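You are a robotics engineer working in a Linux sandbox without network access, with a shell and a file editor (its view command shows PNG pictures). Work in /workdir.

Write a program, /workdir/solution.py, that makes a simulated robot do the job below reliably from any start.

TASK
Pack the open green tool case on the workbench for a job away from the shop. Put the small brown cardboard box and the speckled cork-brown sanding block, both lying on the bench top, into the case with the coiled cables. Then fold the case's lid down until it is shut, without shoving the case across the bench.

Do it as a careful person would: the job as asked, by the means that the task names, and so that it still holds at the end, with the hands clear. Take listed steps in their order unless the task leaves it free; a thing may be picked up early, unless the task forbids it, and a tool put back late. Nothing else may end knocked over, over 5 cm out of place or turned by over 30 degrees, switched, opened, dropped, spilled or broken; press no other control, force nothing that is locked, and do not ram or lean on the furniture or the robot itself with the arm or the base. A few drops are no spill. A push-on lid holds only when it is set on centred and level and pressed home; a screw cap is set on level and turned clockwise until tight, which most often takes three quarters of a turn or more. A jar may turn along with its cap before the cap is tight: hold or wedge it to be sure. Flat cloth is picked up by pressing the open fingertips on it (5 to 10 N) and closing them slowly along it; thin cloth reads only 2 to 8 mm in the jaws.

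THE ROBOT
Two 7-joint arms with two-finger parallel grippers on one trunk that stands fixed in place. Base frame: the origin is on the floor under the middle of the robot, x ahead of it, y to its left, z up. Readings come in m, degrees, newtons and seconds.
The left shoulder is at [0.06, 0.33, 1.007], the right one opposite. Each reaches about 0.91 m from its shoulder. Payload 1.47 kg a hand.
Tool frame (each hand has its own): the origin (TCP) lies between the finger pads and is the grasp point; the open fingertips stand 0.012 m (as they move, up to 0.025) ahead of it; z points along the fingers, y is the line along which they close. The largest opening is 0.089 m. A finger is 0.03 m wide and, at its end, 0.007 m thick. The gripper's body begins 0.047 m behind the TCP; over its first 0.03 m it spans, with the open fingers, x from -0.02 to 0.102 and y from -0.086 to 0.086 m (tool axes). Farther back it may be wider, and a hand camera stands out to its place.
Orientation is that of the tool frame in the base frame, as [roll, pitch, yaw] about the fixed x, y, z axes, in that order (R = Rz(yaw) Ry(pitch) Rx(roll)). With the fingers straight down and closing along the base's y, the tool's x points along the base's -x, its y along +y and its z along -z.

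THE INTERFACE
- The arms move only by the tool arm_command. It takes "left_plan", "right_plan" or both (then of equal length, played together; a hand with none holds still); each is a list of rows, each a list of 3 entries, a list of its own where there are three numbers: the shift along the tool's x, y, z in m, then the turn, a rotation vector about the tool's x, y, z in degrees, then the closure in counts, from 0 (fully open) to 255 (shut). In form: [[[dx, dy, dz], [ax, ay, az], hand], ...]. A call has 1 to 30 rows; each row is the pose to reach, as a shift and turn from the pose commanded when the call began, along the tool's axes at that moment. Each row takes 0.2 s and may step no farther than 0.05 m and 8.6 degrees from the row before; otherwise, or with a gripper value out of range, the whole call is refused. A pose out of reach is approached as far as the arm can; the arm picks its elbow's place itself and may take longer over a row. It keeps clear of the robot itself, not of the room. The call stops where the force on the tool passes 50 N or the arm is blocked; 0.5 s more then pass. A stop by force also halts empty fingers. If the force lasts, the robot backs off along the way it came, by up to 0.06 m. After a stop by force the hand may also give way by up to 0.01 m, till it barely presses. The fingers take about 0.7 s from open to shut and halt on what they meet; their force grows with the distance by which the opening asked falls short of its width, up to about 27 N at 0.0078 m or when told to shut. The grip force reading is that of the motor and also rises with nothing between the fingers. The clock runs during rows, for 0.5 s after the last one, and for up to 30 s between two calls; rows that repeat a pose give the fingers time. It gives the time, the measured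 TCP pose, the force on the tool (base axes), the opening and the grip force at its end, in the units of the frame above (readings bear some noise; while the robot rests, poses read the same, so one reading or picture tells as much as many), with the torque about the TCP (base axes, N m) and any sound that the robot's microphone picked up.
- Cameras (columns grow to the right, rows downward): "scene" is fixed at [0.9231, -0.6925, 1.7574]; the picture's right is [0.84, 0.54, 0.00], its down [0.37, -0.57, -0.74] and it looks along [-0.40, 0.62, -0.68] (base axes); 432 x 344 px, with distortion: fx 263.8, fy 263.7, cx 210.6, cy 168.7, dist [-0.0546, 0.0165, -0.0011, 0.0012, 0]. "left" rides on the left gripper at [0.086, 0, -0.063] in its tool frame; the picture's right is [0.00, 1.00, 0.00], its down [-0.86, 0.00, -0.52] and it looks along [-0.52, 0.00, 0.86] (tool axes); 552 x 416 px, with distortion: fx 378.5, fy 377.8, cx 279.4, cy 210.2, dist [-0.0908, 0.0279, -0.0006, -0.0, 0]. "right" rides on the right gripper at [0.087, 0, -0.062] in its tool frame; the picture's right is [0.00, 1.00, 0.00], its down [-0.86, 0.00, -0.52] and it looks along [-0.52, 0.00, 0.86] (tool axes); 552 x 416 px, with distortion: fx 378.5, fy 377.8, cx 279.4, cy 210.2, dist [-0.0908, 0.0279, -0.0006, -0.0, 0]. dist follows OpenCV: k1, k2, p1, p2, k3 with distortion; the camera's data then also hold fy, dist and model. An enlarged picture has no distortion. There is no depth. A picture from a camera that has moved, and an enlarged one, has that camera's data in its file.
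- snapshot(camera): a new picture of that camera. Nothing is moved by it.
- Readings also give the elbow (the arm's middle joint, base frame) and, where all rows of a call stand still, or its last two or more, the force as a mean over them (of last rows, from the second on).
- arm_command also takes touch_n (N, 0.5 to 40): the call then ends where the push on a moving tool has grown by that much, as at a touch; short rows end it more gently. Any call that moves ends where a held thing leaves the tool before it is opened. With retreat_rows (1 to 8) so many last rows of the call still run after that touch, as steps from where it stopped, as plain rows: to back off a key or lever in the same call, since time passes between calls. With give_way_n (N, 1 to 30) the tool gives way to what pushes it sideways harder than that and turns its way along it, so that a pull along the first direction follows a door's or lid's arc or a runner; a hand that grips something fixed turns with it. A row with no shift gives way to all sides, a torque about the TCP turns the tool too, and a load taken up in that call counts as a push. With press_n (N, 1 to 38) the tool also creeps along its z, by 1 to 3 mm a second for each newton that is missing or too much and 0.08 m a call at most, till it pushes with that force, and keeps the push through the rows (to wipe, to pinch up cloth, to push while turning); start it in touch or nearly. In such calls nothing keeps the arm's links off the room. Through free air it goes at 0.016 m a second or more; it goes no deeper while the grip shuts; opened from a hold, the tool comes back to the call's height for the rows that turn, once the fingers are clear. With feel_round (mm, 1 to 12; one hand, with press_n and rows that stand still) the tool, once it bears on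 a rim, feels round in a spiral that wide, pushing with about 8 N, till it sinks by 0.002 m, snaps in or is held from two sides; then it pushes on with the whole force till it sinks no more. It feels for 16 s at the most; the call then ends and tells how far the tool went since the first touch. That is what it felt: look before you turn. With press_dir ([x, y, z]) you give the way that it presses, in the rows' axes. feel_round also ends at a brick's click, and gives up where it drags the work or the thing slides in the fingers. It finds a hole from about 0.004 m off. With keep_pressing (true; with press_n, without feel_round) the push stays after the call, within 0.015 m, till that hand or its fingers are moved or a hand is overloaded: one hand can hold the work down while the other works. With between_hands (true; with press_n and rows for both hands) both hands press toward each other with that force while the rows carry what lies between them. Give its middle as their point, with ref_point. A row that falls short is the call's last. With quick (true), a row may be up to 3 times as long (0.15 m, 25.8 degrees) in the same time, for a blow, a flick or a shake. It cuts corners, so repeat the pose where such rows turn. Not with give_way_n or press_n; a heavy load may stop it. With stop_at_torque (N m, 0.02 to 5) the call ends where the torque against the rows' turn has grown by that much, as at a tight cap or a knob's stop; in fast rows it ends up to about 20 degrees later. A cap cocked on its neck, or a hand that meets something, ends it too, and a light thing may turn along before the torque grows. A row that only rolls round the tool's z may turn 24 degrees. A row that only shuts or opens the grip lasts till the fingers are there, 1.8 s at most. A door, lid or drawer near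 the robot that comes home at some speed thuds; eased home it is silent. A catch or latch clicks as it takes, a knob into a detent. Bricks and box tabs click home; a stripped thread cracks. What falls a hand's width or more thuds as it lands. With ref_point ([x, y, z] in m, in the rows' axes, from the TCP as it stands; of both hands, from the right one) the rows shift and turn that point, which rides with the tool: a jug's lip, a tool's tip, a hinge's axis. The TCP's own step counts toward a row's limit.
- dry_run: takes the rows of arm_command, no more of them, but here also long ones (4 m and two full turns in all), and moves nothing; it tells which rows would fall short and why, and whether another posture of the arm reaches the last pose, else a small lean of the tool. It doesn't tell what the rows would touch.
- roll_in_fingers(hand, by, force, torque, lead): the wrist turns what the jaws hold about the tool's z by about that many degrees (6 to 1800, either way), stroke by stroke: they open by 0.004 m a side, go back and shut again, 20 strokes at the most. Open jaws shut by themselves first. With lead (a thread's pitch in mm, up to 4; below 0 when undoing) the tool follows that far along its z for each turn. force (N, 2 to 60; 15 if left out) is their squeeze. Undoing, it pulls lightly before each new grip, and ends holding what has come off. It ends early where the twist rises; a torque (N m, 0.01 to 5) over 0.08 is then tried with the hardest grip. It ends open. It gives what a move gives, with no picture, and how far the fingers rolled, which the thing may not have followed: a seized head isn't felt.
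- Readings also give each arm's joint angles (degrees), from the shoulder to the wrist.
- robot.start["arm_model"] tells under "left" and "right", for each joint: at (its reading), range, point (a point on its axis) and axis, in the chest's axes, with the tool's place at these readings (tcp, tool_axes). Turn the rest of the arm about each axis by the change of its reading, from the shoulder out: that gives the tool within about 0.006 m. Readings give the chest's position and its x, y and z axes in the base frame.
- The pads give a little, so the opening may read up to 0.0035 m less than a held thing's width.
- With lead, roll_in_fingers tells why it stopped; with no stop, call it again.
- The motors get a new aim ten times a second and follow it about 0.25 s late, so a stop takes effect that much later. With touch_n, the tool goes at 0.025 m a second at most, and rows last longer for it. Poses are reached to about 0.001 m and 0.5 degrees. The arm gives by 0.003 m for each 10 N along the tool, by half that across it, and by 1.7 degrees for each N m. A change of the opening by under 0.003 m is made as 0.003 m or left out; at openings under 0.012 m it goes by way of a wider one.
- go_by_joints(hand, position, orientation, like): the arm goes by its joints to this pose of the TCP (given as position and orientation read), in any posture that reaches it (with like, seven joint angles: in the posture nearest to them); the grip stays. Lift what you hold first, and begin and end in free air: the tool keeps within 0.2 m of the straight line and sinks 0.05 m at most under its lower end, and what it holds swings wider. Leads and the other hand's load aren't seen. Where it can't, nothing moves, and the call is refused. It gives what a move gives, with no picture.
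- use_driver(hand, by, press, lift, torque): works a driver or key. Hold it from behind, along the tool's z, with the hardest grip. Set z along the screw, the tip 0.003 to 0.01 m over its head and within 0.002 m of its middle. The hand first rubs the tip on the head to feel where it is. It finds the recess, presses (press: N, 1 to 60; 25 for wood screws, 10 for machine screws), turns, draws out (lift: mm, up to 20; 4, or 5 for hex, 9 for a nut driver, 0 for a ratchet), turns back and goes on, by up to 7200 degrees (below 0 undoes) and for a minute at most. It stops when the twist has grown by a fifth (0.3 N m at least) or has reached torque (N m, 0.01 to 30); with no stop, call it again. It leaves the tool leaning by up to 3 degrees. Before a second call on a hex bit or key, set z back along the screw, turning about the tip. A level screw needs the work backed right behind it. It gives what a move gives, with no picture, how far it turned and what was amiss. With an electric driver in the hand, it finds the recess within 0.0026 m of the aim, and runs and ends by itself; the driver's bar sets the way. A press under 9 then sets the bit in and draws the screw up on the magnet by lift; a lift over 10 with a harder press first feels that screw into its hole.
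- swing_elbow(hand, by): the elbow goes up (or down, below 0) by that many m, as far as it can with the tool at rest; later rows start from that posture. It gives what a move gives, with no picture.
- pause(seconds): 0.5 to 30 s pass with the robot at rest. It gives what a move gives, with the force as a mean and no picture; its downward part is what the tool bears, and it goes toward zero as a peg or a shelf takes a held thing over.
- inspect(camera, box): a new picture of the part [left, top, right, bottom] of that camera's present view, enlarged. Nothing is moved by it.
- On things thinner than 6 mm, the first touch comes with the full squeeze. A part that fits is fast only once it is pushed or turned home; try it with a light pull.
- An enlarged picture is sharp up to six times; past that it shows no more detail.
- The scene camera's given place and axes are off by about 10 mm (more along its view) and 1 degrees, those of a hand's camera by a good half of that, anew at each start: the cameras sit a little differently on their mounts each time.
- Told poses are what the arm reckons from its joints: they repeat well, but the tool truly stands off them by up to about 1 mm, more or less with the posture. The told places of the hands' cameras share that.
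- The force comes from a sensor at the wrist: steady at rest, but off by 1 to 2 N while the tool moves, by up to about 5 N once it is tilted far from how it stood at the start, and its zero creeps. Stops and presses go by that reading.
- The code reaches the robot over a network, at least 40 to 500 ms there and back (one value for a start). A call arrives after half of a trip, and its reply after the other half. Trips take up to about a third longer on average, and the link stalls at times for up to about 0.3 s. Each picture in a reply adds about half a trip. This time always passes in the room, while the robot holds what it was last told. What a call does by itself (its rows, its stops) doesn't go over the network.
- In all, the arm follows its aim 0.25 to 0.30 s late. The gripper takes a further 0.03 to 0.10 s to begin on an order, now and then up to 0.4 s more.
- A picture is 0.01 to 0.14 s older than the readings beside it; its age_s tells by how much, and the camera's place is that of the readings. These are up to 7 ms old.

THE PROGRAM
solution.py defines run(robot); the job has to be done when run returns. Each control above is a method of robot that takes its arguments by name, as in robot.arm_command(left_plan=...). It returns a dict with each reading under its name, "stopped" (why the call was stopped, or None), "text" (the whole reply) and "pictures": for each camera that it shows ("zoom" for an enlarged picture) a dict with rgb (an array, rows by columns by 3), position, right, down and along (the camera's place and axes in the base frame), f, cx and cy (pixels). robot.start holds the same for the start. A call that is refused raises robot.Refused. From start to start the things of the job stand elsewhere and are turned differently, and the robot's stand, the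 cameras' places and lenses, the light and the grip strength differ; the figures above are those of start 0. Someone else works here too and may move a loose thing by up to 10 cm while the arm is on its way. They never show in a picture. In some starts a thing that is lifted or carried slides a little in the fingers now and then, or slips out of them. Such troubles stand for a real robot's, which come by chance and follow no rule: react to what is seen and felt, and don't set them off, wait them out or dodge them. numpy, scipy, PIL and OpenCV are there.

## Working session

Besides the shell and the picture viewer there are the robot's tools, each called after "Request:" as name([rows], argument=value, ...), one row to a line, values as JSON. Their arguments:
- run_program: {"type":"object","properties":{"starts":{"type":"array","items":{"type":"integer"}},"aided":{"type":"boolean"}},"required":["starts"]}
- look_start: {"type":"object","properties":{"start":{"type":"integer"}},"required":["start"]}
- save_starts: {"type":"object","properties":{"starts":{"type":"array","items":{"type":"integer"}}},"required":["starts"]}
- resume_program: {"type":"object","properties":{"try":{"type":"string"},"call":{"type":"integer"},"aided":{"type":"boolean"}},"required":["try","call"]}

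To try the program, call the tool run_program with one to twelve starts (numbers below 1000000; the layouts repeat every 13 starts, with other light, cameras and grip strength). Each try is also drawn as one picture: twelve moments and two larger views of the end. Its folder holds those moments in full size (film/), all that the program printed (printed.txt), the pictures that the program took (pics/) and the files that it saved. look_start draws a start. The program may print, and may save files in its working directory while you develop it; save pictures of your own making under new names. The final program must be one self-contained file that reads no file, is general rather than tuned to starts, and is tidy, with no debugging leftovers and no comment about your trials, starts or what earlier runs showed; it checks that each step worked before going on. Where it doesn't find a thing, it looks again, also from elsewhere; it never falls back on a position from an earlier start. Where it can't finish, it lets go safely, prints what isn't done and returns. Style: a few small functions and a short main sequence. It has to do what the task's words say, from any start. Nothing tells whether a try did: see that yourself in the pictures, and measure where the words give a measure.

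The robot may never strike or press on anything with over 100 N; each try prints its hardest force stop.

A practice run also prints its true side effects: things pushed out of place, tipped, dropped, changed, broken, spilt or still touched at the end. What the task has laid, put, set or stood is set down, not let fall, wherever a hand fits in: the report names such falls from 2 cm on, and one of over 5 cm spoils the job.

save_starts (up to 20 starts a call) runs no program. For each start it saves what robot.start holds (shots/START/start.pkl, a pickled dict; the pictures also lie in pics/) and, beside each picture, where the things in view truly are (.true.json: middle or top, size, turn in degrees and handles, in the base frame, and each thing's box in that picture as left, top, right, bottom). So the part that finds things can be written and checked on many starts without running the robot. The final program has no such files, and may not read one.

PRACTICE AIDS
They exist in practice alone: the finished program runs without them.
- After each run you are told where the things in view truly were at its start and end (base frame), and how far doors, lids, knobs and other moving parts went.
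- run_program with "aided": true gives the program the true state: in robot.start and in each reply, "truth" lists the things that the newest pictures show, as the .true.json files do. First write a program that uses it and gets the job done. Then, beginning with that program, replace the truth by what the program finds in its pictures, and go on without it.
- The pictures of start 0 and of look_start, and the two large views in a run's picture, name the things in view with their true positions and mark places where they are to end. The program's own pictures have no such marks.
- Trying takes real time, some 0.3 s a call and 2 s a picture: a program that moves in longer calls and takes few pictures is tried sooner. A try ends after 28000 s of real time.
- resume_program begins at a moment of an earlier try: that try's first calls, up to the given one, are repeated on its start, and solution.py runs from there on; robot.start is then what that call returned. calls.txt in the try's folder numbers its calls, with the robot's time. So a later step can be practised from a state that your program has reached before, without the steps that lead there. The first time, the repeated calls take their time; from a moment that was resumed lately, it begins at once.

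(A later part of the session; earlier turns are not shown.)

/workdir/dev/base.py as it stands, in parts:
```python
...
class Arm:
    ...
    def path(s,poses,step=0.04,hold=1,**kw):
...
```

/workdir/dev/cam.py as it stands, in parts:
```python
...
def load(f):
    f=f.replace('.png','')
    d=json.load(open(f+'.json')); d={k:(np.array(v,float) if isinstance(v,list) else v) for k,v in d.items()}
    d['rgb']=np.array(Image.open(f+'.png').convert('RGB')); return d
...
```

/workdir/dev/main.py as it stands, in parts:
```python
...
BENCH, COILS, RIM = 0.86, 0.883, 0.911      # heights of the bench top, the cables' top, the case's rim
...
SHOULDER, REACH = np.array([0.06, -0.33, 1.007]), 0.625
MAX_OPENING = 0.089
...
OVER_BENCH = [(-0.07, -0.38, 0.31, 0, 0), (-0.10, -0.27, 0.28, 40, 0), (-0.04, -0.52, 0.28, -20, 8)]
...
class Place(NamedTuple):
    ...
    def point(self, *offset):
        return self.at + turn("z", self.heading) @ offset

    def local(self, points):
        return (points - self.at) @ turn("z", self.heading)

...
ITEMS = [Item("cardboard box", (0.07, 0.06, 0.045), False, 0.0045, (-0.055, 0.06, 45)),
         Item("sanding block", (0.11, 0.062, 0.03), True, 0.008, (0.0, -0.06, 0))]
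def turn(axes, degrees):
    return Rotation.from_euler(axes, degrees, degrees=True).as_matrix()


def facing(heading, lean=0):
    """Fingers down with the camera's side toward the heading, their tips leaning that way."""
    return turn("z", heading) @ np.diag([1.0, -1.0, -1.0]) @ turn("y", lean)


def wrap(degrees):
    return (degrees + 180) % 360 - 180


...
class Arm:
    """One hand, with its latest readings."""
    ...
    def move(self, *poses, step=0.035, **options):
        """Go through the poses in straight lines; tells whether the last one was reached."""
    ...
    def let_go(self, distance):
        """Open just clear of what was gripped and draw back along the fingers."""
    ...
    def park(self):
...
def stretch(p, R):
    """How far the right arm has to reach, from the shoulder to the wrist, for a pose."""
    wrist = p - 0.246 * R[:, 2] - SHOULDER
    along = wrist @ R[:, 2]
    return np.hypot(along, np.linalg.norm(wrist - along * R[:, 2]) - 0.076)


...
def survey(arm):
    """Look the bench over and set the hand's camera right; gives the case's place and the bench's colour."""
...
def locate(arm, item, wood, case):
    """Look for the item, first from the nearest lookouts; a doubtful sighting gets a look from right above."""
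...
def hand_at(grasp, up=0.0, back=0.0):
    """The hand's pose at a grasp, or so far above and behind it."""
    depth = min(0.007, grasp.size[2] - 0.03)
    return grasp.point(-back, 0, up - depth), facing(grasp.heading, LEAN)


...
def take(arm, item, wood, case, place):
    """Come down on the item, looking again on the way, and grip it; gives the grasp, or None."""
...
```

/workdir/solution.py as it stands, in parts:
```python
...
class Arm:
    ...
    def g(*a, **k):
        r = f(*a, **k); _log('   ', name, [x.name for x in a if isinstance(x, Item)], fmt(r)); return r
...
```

View /workdir/runs/013_start17/film.png

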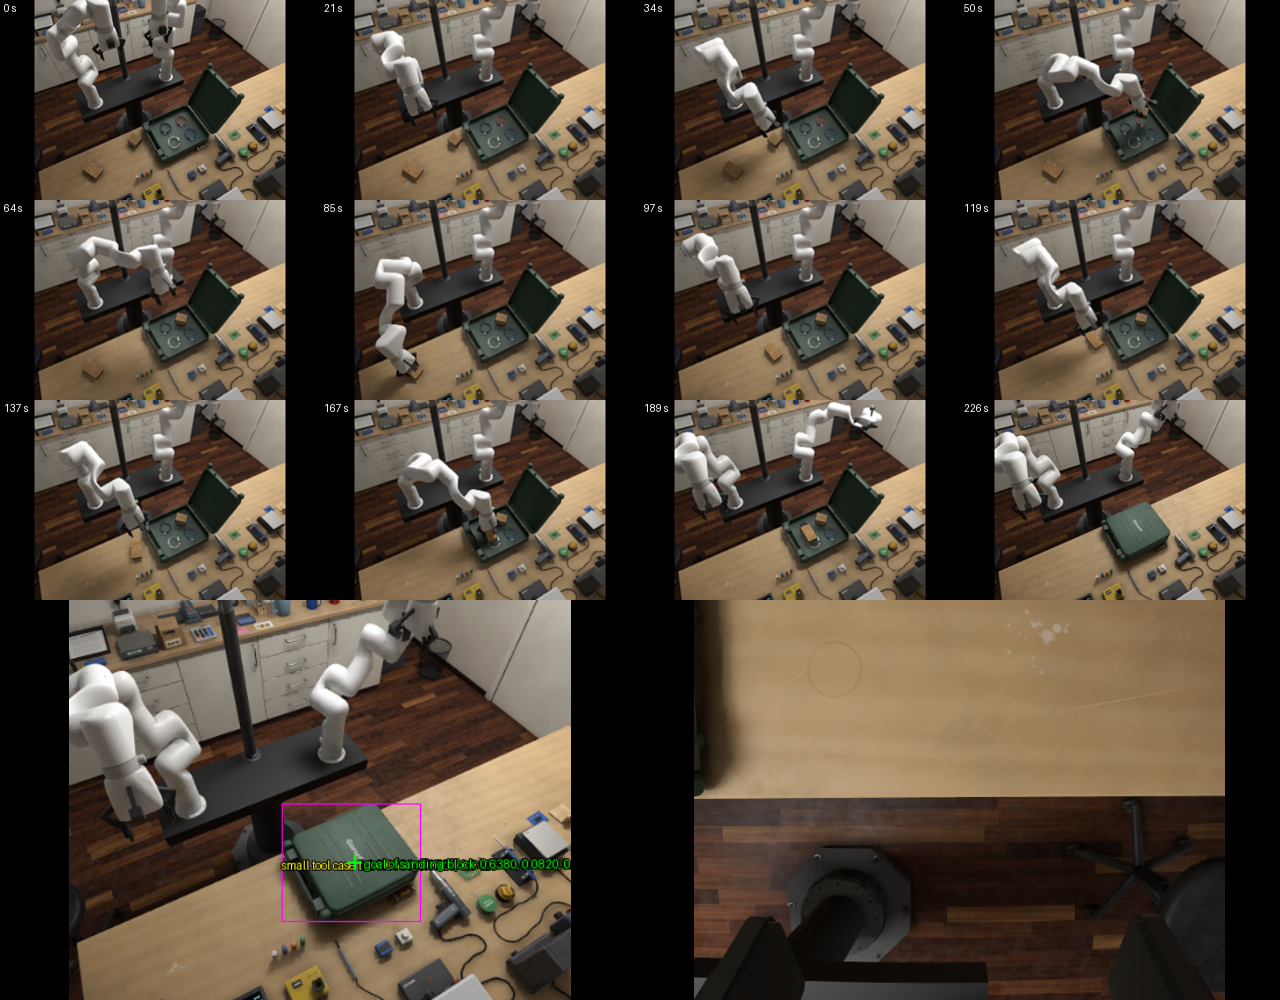

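```bash
cd /workdir && grep -n -B4 -A1 "held thing" runs/013_start17/log.txt runs/013_start20/log.txt | sed -E 's/\[-?[0-9]+(, -?[0-9]+){6}\] elb \[[^]]*\]//' | cut -c18-220; echo; grep -c "held thing" runs/0{09,10,11,12}_*/log.txt; grep -A2 "take \['sanding" runs/010_start17/log.txt runs/013_start25/log.txt| sed -E 's/\[-?[0-9]+(, -?[0-9]+){6}\] elb \[[^]]*\]//' | cut -c18-220
```

```text
log.txt-41-78.6 right [0.608, -0.488, 0.94] dz -0.0002 err 0.0007 str 0.469 True None  [0.9, -0.1, 0.2] 0.082 0.0 
log.txt-42-82.5 right [0.63, -0.474, 0.89] dz 0.0003 err 0.0008 str 0.471 True None  [0.9, -0.2, 0.2] 0.082 0.1 
log.txt-43-84.6 right [0.631, -0.475, 0.89] dz 0.0002 err 0.0002 str 0.472 True None  [0.9, -0.2, 0.3] 0.0619 17.1 
log.txt-44-    take ['sanding block'] [0.6301, -0.4744, 0.89] h33.0 (0.11, 0.062, 0.03) s0.00
log.txt:45:88.8 right [0.638, 0.023, 0.99] dz 0.0009 err 0.1987 str 0.569 False stopped in row 18 (right hand): the held thing left the tool; the comm  [1.1, -0.6, 0.4] 0.0535 0.0 thud
log.txt-46-90.7 right [0.636, -0.176, 0.991] dz -0.0001 err 0.0003 str 0.479 True None  [1.1, -0.3, 0.2] 0.0776 0.0 

log.txt-65-125.2 right [0.547, -0.193, 0.94] dz 0.0003 err 0.0006 str 0.377 True None  [1.3, -0.6, 0.4] 0.0815 0.0 
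log.txt-66-129.1 right [0.571, -0.188, 0.89] dz -0.0004 err 0.0008 str 0.386 True None  [1.2, -0.5, 0.5] 0.0815 0.1 
log.txt-67-131.0 right [0.571, -0.187, 0.89] dz 0.0002 err 0.0002 str 0.385 True None  [1.1, -0.7, 0.4] 0.0619 16.6 
log.txt-68-    take ['sanding block'] [0.5712, -0.1877, 0.89] h11.0 (0.11, 0.062, 0.03) s0.00
log.txt:69:133.5 right [0.638, 0.023, 0.99] dz -0.0003 err 0.1860 str 0.569 False stopped in row 8 (right hand): the held thing left the tool; the comma  [1.2, -0.6, 0.0] 0.0552 0.0 
log.txt-70-134.9 right [0.637, -0.163, 0.99] dz -0.0002 err 0.0005 str 0.484 True None  [1.0, -0.6, 0.4] 0.0781 0.0 

log.txt-43-86.0 right [0.527, -0.404, 0.94] dz -0.0004 err 0.0008 str 0.405 True None  [0.1, 0.5, 0.7] 0.0823 0.1 
log.txt-44-90.0 right [0.532, -0.431, 0.89] dz 0.0004 err 0.0004 str 0.391 True None  [0.1, 0.8, 0.8] 0.0823 0.1 
log.txt-45-92.1 right [0.532, -0.431, 0.89] dz 0.0003 err 0.0004 str 0.391 True None  [0.1, 0.8, 0.9] 0.0619 27.1 
log.txt-46-    take ['sanding block'] [0.5324, -0.4307, 0.89] h-76.0 (0.11, 0.062, 0.03) s0.00
log.txt:47:94.7 right [0.639, -0.024, 0.99] dz 0.0003 err 0.3702 str 0.544 False stopped in row 9 (right hand): the held thing left the tool; the comma  [-0.2, 0.4, 0.9] 0.0544 0.1 thud
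log.txt-48-96.1 right [0.638, -0.394, 0.99] dz 0.0000 err 0.0002 str 0.517 True None  [0.1, 0.6, 0.9] 0.0775 0.0 

log.txt-57-114.7 right [0.619, -0.407, 0.94] dz 0.0001 err 0.0007 str 0.493 True None  [0.1, 0.9, 1.1] 0.0823 0.0 
log.txt-58-118.7 right [0.624, -0.432, 0.89] dz 0.0007 err 0.0008 str 0.484 True None  [0.3, 0.8, 0.4] 0.0823 0.1 
log.txt-59-120.9 right [0.624, -0.432, 0.891] dz 0.0001 err 0.0002 str 0.485 True None  [0.3, 0.6, 0.8] 0.0619 27.8 
log.txt-60-    take ['sanding block'] [0.6236, -0.4325, 0.89] h-79.0 (0.11, 0.062, 0.03) s0.00
log.txt:61:124.1 right [0.639, -0.024, 0.99] dz -0.0010 err 0.2389 str 0.544 False stopped in row 13 (right hand): the held thing left the tool; the comm  [0.2, 0.5, 0.8] 0.0541 0.0 
log.txt-62-125.6 right [0.638, -0.263, 0.989] dz -0.0001 err 0.0001 str 0.503 True None  [0.2, 0.5, 0.8] 0.0779 0.2 

runs/009_start13/log.txt:2
runs/009_start14/log.txt:0
runs/010_start15/log.txt:0
runs/010_start16/log.txt:0
runs/010_start17/log.txt:0
runs/010_start18/log.txt:0
runs/010_start19/log.txt:0
runs/010_start20/log.txt:0
runs/010_start21/log.txt:0
runs/010_start22/log.txt:0
runs/010_start23/log.txt:0
runs/010_start24/log.txt:0
runs/010_start25/log.txt:0
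runs/012_start14/log.txt:0
runs/012_start15/log.txt:0
runs/012_start17/log.txt:2
runs/012_start20/log.txt:1
runs/012_start22/log.txt:0
runs/012_start25/log.txt:0
log.txt:    take ['sanding block'] [0.6305, -0.4742, 0.89] h34.0 (0.11, 0.062, 0.03) s0.00
log.txt-91.4 right [0.638, 0.023, 0.99] dz 0.0004 err 0.0022 str 0.569 True None  [1.3, -0.6, -0.2] 0.0619 27.5 
log.txt-92.9 right [0.638, 0.023, 0.953] dz -0.0009 err 0.0017 str 0.557 True None  [1.2, -0.6, 0.1] 0.0619 28.5 

log.txt:    take ['sanding block'] [0.5776, -0.3886, 0.89] h-59.0 (0.11, 0.062, 0.03) s0.00
log.txt-87.8 right [0.64, 0.024, 0.99] dz -0.0004 err 0.0005 str 0.570 True None  [-0.6, -0.5, -0.6] 0.0619 24.1 
log.txt-89.2 right [0.64, 0.024, 0.953] dz -0.0003 err 0.0004 str 0.558 True None  [0.2, -0.9, -0.4] 0.0619 24.4 grep: runs/011_*/log.txt: No such file or directory
```

```bash
cd /workdir && diff <(sed -n '/^class Arm/,/^def stretch/p' runs/010_start17/solution.py) <(sed -n '/^class Arm/,/^def stretch/p' dev/main.py); diff <(sed -n '/^def take/,/^def at_knob/p' runs/010_start17/solution.py) <(sed -n '/^def take/,/^def at_knob/p' dev/main.py); grep -B3 -A1 "held thing" runs/0{09,10}_*/log.txt | sed -E 's/\[-?[0-9]+(, -?[0-9]+){6}\] elb \[[^]]*\]//' | cut -c6-220
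```

```text
7a8,10
>     def read(self, name):
>         return self.reply[f"{self.hand}_{name}"]
> 
10c13
<         return np.array(self.reply[self.hand + "_position"]), turn("xyz", self.reply[self.hand + "_orientation"])
---
>         return np.array(self.read("position")), turn("xyz", self.read("orientation"))
32c35,44
<     def grip(self, width):
---
>     def move_by_joints(self, pose, like):
>         """Go to a pose in free air in a posture that is far from the joints' limits."""
>         orientation = Rotation.from_matrix(pose[1]).as_euler("xyz", degrees=True)
>         try:
>             self.reply = self.robot.go_by_joints(hand=self.hand, position=pose[0].tolist(),
>                                                  orientation=orientation.tolist(), like=like)
>         except self.robot.Refused:
>             self.move(pose)
> 
>     def grip(self, width, squeeze):
34c46
<         self.gripped, self.opening = width, width - 0.015
---
>         self.gripped, self.opening = width, width - squeeze
39c51
<         return abs(self.reply[self.hand + "_width"] - self.gripped) < 0.006
---
>         return abs(self.read("width") - self.gripped) < 0.006 and self.read("grip_force") > 3
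44c56
<             self.opening = min(max(self.gripped, self.reply[self.hand + "_width"]) + 0.016, MAX_OPENING)
---
>             self.opening = min(max(self.gripped, self.read("width")) + 0.016, MAX_OPENING)
52,53c64,69
<         p, R = ([0.33, 0.45, 1.28], facing(-90)) if self.hand == "left" else ([0.45, -0.42, 1.2], facing(0, 25))
<         self.move((np.array(p), R))
---
>         if self.hand == "left":
>             self.move((np.array([0.22, 0.53, 1.31]), facing(-90)))
>         else:
>             self.move((np.array([0.48, -0.42, 1.22]), facing(0, 25)))
>             if abs(self.read("joint angles")[2]) > 40:
>                 self.move_by_joints(self.pose, like=[-5, -25, -5, 108, -3, 66, -8])
17c17
<     return grasp if arrived and arm.grip(grasp.size[1]) else None
---
>     return grasp if arrived and arm.grip(grasp.size[1], item.squeeze) else None
54a55,56
>         if not laid:
>             arm.park()
009_start13/log.txt-48.4 right [0.691, -0.449, 0.898] dz 0.0002 err 0.0004 str 0.501 True None  [-0.3, 0.2, 0.7] 0.0589 24.0 
009_start13/log.txt-    take ['cardboard box'] [0.6905, -0.4491, 0.905] h9.0 (0.07, 0.06, 0.045) s0.00
009_start13/log.txt-50.7 right [0.691, -0.449, 0.998] dz 0.0000 err 0.0004 str 0.530 True None  [-0.1, 0.3, -0.7] 0.0589 24.3 
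009_start13/log.txt:52.2 right [0.585, 0.144, 0.998] dz 0.0010 err 0.5109 str 0.586 False stopped in row 4 (right hand): the held thing left the tool; the comma  [0.2, 0.8, 0.6] 0.0448 0.2 thud
009_start13/log.txt-53.7 right [0.674, -0.359, 0.999] dz 0.0001 err 0.0004 str 0.503 True None  [0.5, 0.0, -0.1] 0.0628 0.0 

009_start13/log.txt-109.7 right [0.583, -0.282, 0.89] dz -0.0003 err 0.0006 str 0.380 True None  [0.1, 0.5, -0.1] 0.0821 0.1 
009_start13/log.txt-111.4 right [0.584, -0.282, 0.89] dz 0.0002 err 0.0003 str 0.381 True None  [-0.1, 0.2, 0.0] 0.0619 23.7 
009_start13/log.txt-    take ['sanding block'] [0.583, -0.2824, 0.89] h4.0 (0.11, 0.062, 0.03) s0.00
009_start13/log.txt:113.3 right [0.583, -0.282, 0.99] dz -0.0075 err 0.0076 str 0.415 False stopped in row 6 (right hand): the held thing left the tool; the comma  [-0.1, 0.0, -0.2] 0.0468 0.2 
009_start13/log.txt-114.8 right [0.582, -0.282, 0.982] dz 0.0001 err 0.0002 str 0.411 True None  [0.2, -0.1, -0.1] 0.0648 0.0 
```

```bash
cd /workdir && cat dev/mont.py; python - <<'E'
import json,glob
d=json.load(open(sorted(glob.glob('shots/1/pics/*scene*.true.json'))[0]))
for t in (d if isinstance(d,list) else d.get('things',d)):
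    if any(k in str(t.get('name','')) for k in ('box','block','case')): print(t)
E
python - <<'E'
import cv2,numpy as np
fs=['019','021','024','028','045','052','074','077','109']
ims=[cv2.imread(f'/workdir/runs/013_start17/pics/{f}_right.png') for f in fs]
cv2.imwrite('/workdir/pics/m1.png',np.vstack([np.hstack(ims[i:i+3]) for i in (0,3,6)]))
E
```

```text
import sys,glob
from PIL import Image, ImageDraw
def mont(fs,out,cols=3,scale=1.0):
    ims=[Image.open(f).convert('RGB') for f in fs]
    w=max(i.size[0] for i in ims);h=max(i.size[1] for i in ims)
    M=Image.new('RGB',(w*cols,h*((len(ims)+cols-1)//cols)))
    for i,im in enumerate(ims):
        ImageDraw.Draw(im).text((3,3),fs[i].replace('runs/','').replace('/pics',''),fill=(255,255,0))
        M.paste(im,((i%cols)*w,(i//cols)*h))
    if scale!=1: M=M.resize((int(M.size[0]*scale),int(M.size[1]*scale)),Image.LANCZOS)
    M.save(out)
if __name__=='__main__':
    mont(sys.argv[4:],sys.argv[1],int(sys.argv[2]),float(sys.argv[3]))
{'name': 'cardboard box', 'centre': [0.509, -0.327, 0.882], 'size': [0.07, 0.06, 0.045], 'yaw': 97.0, 'tilt': 0, 'foot_top_z': [0.86, 0.905], 'box': [171, 235, 197, 264]}
{'name': 'small tool case', 'top': [0.59, 0.035, 0.868], 'size': [0.245, 0.28], 'yaw': 0.0}
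{'name': 'sanding block', 'centre': [0.622, -0.442, 0.875], 'size': [0.11, 0.062, 0.03], 'yaw': -121.0, 'tilt': 0, 'foot_top_z': [0.86, 0.89], 'box': [169, 276, 212, 313]}
{'name': 'small tool case lid', 'centre': [0.59, 0.266, 1.071], 'handles': [[0.59, 0.302, 1.217]], 'moves': 'turns', 'axis': [-1.0, 0.0, 0.0], 'pivot': [0.59, 0.195, 0.914], 'now': 105.0, 'shut_open': [0.0, 105.0], 'box': [242, 91, 323, 183]}
```

View /workdir/pics/m1.png

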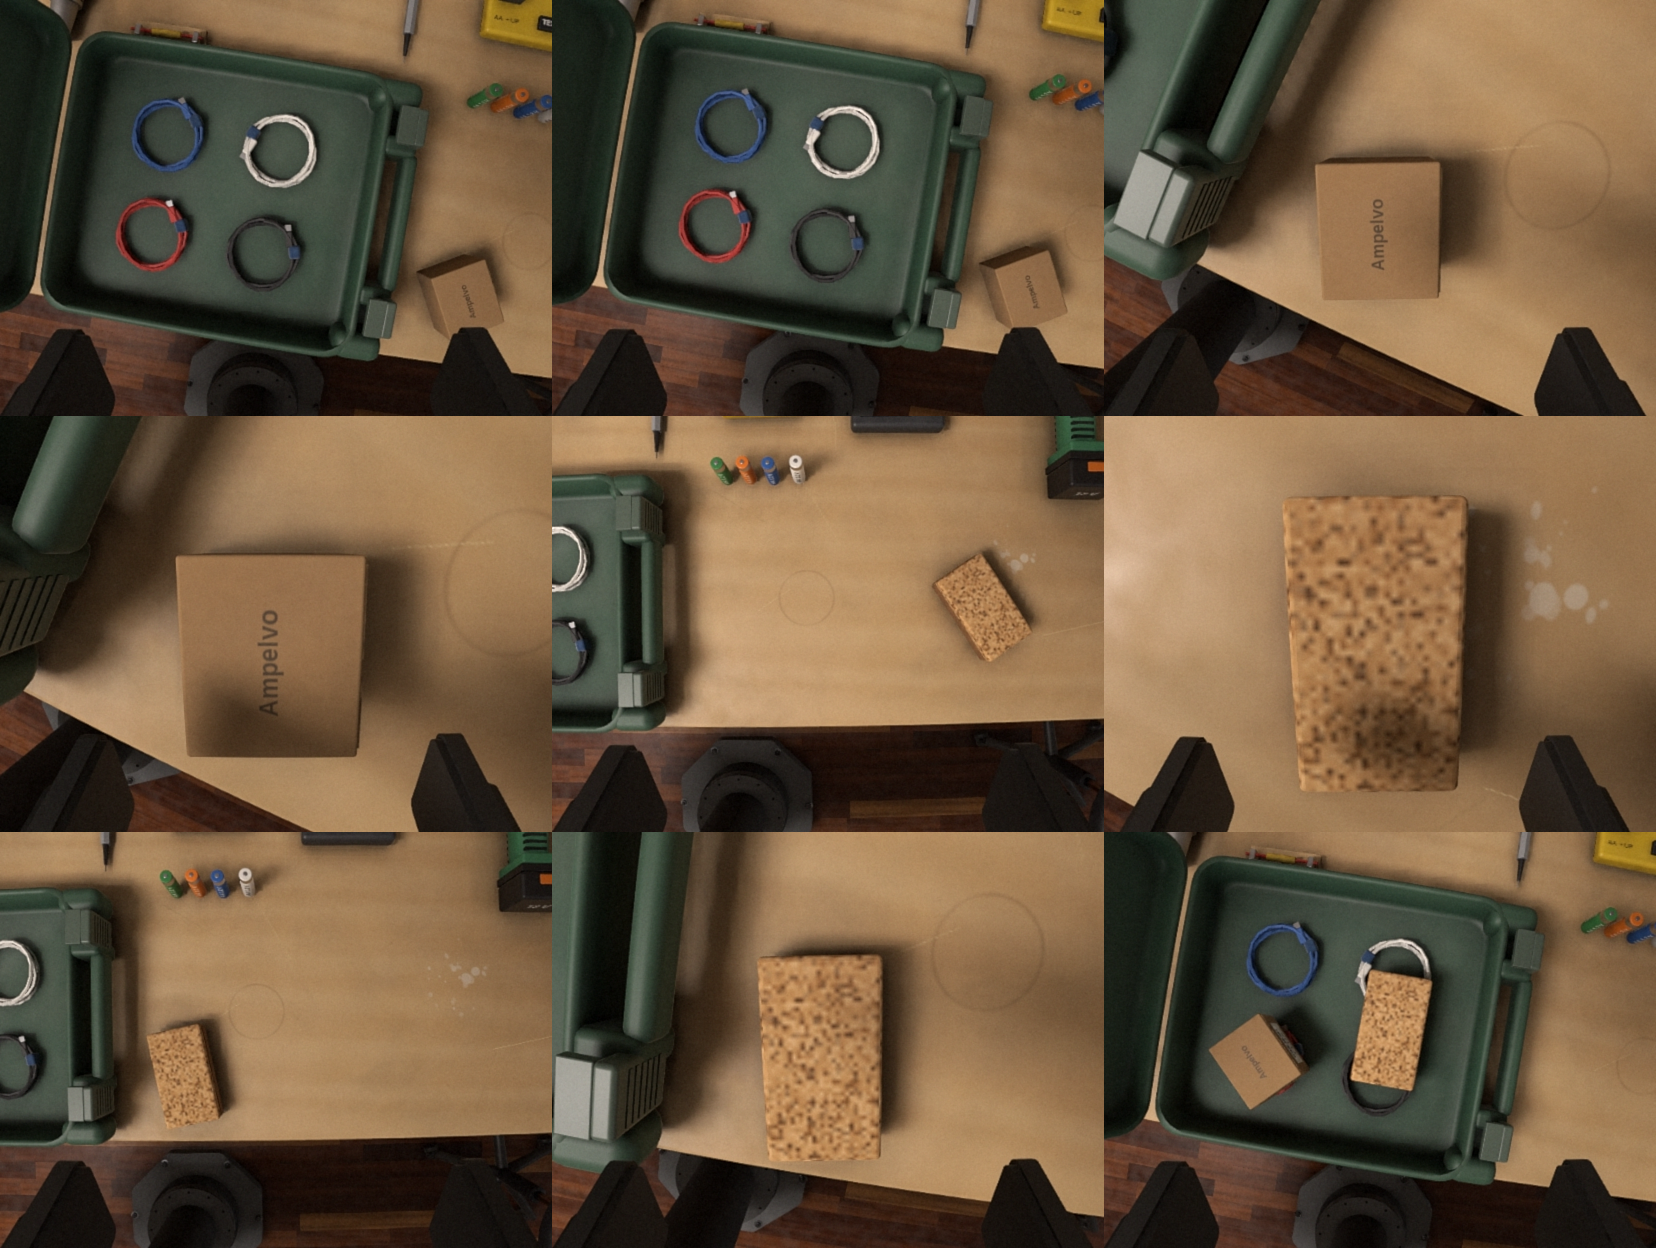

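```bash
cd /workdir && python - <<'E'
import json,glob,sys,numpy as np
sys.path.insert(0,'dev')
from main import *
for s in range(13):
    d=json.load(open(sorted(glob.glob(f'shots/{s}/pics/*scene*.true.json'))[0]))
    d={t['name']:t for t in (d if isinstance(d,list) else d.get('things',d))}
    c=np.array(d['small tool case']['top']); 
    out=[]
    for y in (-0.17,-0.10,-0.06):
        for h,l in ((90,20),(90,35),(70,20)):
            out.append('%.3f'%stretch(np.r_[c[:2]+[0,y],0.975],facing(h,l)))
        out.append('|')
    b,k=d['cardboard box'],d['sanding block']
    print(s,c[:2],' '.join(out),np.round(np.array(b['centre'][:2])-c[:2],2),b['yaw'],np.round(np.array(k['centre'][:2])-c[:2],2),k['yaw'])
E
cat dev/kin.py | head -50
```

```text
0 [0.64  0.085] 0.560 0.538 0.534 | 0.580 0.553 0.556 | 0.595 0.565 0.572 | [ 0.05 -0.54] -171.0 [-0.06 -0.37] -175.0
1 [0.59  0.035] 0.504 0.485 0.477 | 0.520 0.495 0.495 | 0.533 0.504 0.509 | [-0.08 -0.36] 97.0 [ 0.03 -0.48] -121.0
2 [0.69  0.085] 0.606 0.585 0.579 | 0.625 0.599 0.600 | 0.639 0.611 0.615 | [-0.1  -0.39] 80.0 [ 0.03 -0.3 ] 27.0
3 [0.64  0.085] 0.560 0.538 0.534 | 0.580 0.553 0.556 | 0.595 0.565 0.572 | [-0.04 -0.28] -170.0 [ 0.02 -0.43] 91.0
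4 [0.64  0.085] 0.560 0.538 0.534 | 0.580 0.553 0.556 | 0.595 0.565 0.572 | [-0.07 -0.27] 29.0 [-0.01 -0.56] 33.0
5 [0.59  0.085] 0.515 0.491 0.489 | 0.537 0.507 0.513 | 0.553 0.520 0.530 | [ 0.02 -0.48] 127.0 [ 0.07 -0.29] 59.0
6 [0.64  0.085] 0.560 0.538 0.534 | 0.580 0.553 0.556 | 0.595 0.565 0.572 | [-0.06 -0.42] 122.0 [ 0.04 -0.46] -84.0
7 [0.64  0.035] 0.550 0.532 0.522 | 0.565 0.541 0.539 | 0.577 0.550 0.552 | [ 0.05 -0.47] -29.0 [-0.11 -0.46] 103.0
8 [0.64  0.035] 0.550 0.532 0.522 | 0.565 0.541 0.539 | 0.577 0.550 0.552 | [ 0.04 -0.33] 90.0 [ 0.11 -0.47] -149.0
9 [0.59  0.135] 0.530 0.502 0.505 | 0.557 0.524 0.535 | 0.575 0.540 0.554 | [ 0.08 -0.47] 137.0 [-0.1 -0.3] -89.0
10 [0.59  0.085] 0.515 0.491 0.489 | 0.537 0.507 0.513 | 0.553 0.520 0.530 | [ 0.02 -0.49] -178.0 [-0.04 -0.3 ] -60.0
11 [0.64  0.135] 0.574 0.548 0.549 | 0.599 0.568 0.576 | 0.617 0.583 0.595 | [-0.05 -0.28] 117.0 [ 0.02 -0.53] 18.0
12 [0.64  0.085] 0.560 0.538 0.534 | 0.580 0.553 0.556 | 0.595 0.565 0.572 | [ 0.04 -0.32] -173.0 [-0.06 -0.47] -59.0
import numpy as np, pickle
from scipy.spatial.transform import Rotation as Rot
from scipy.optimize import least_squares
S=pickle.load(open('/workdir/shots/0/start.pkl','rb'))
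DOWN = np.diag([-1.,1,-1])
def rz(a): return Rot.from_euler('z',a,degrees=True).as_matrix()
def rx(a): return Rot.from_euler('x',a,degrees=True).as_matrix()
def ry(a): return Rot.from_euler('y',a,degrees=True).as_matrix()
def fk(hand,q,pts=False):
    m=S['arm_model'][hand]
    R=np.eye(3); t=np.zeros(3); P=[]
    for i in range(7):
        a=np.array(m['axis'][i]); a/=np.linalg.norm(a); p=np.array(m['point'][i])
        P.append(R@p+t+[0,0,1.007])
        Ri=Rot.from_rotvec(a*np.radians(q[i]-m['at'][i])).as_matrix()
        t=t+R@(p-Ri@p); R=R@Ri
    pos=R@np.array(m['tcp'])+t+[0,0,1.007]; Rt=R@np.array(m['tool_axes']).T
    return (pos,Rt,P) if pts else (pos,Rt)
def ik(hand,p,R,q0,w=1e-4):
    m=S['arm_model'][hand]; lo,hi=np.array(m['range']).T
    q0=np.clip(q0,lo+1,hi-1)
    def f(q):
        a,b=fk(hand,q)
        return np.r_[a-p,0.2*Rot.from_matrix(b.T@R).as_rotvec(),w*np.radians(q-q0)]
    r=least_squares(f,q0,bounds=(lo,hi),x_scale=50)
    return r.x,np.linalg.norm(r.fun[:6])
if __name__=='__main__':
    np.set_printoptions(precision=3,suppress=True)
    print(fk('right',[116.2, -15.0, -100.1, 62.1, -16.2, 114.4, -171.1]))
    for h in ('left','right'):
        p,R,P=fk(h,np.zeros(7),True); print(p,R,np.array(P))
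    for q4 in range(120,182,6):
        p,R,P=fk('right',[0,0,0,q4,0,0,0],True); print(q4,np.linalg.norm(P[4]-P[0]))
    for q4 in range(-3,60,6):
        p,R,P=fk('right',[0,0,0,q4,0,0,0],True); print(q4,np.linalg.norm(P[4]-P[0]))
```

```bash
cd /workdir && cat > dev/collect_tail.py <<'E'


# ---- data harness: let each item fall near the case's front while moving, then photograph it
import pickle
def choose_grasp(arm, place):
    length, width, height = place.size
    def cost(g): return abs(wrap(g.heading - 45)) + 8000 * g.size[1] + 5000 * max(stretch(*hand_at(g, 0.1)) - REACH, 0)
    grasps = [Place(place.at, wrap(place.heading + 90 * k), (width, length, height) if k % 2 else place.size) for k in range(4)]
    return min((g for g in grasps if g.size[1] < MAX_OPENING - 0.015), key=cost)

def run(robot):
    left, arm = Arm(robot, "left"), Arm(robot, "right")
    left.park()
    case, wood = survey(arm)
    rng = np.random.default_rng(int(abs(arm.camera_error[0]) * 1e9))
    data = []
    order = ITEMS if rng.random() < 0.7 else ITEMS[::-1]
    for item in order:
        for _ in range(3):
            grasp = take(arm, item, wood, case, locate(arm, item, wood, case))
            if grasp: break
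            arm.let_go(0.08)
        _, y, z = case.local(grasp.at)
        want = rng.uniform(-0.235, -0.10)
        at = lambda y: hand_at(Place(case.point(0, y, 0.945 + grasp.size[2] - RIM), 90, grasp.size))
        ok = arm.move(hand_at(grasp, 0.04), at(want - 0.075), step=0.025)
        if ok:
            p0, R0 = arm.pose
            shut, wide = (round(255 * (1 - w / MAX_OPENING)) for w in (arm.opening, grasp.size[1] + 0.004))
            arm.reply = robot.arm_command(right_plan=[[((at(want - 0.075 + 0.025 * k)[0] - p0) @ R0).tolist(), [0, 0, 0], shut if k < 3 else wide] for k in range(1, 6)])
        arm.let_go(0.08)
        shots = []
        for lookout in [(0, -0.2, 0.24, 90, 0), (-0.05, -0.2, 0.24, 0, 0), (-0.05, -0.33, 0.2, 80, 0), (-0.06, -0.05, 0.22, 10, 0), OVER_BENCH[1]]:
            *offset, heading, tilt = lookout
            arm.opening = MAX_OPENING
            arm.move((case.point(*offset), turn("yz", [-tilt, case.heading]) @ facing(heading, 31)))
            r = robot.snapshot(camera="right")
            shots.append((r["pictures"]["right"], r.get("truth")))
        data.append(dict(item=item.name, want=want, ok=ok, size=grasp.size, shots=shots, error=arm.camera_error, case=tuple(case), wood=wood))
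        pickle.dump(data, open("drops.pkl", "wb"))
E
cat dev/main.py dev/collect_tail.py > solution.py
```

```text
(no output)
```

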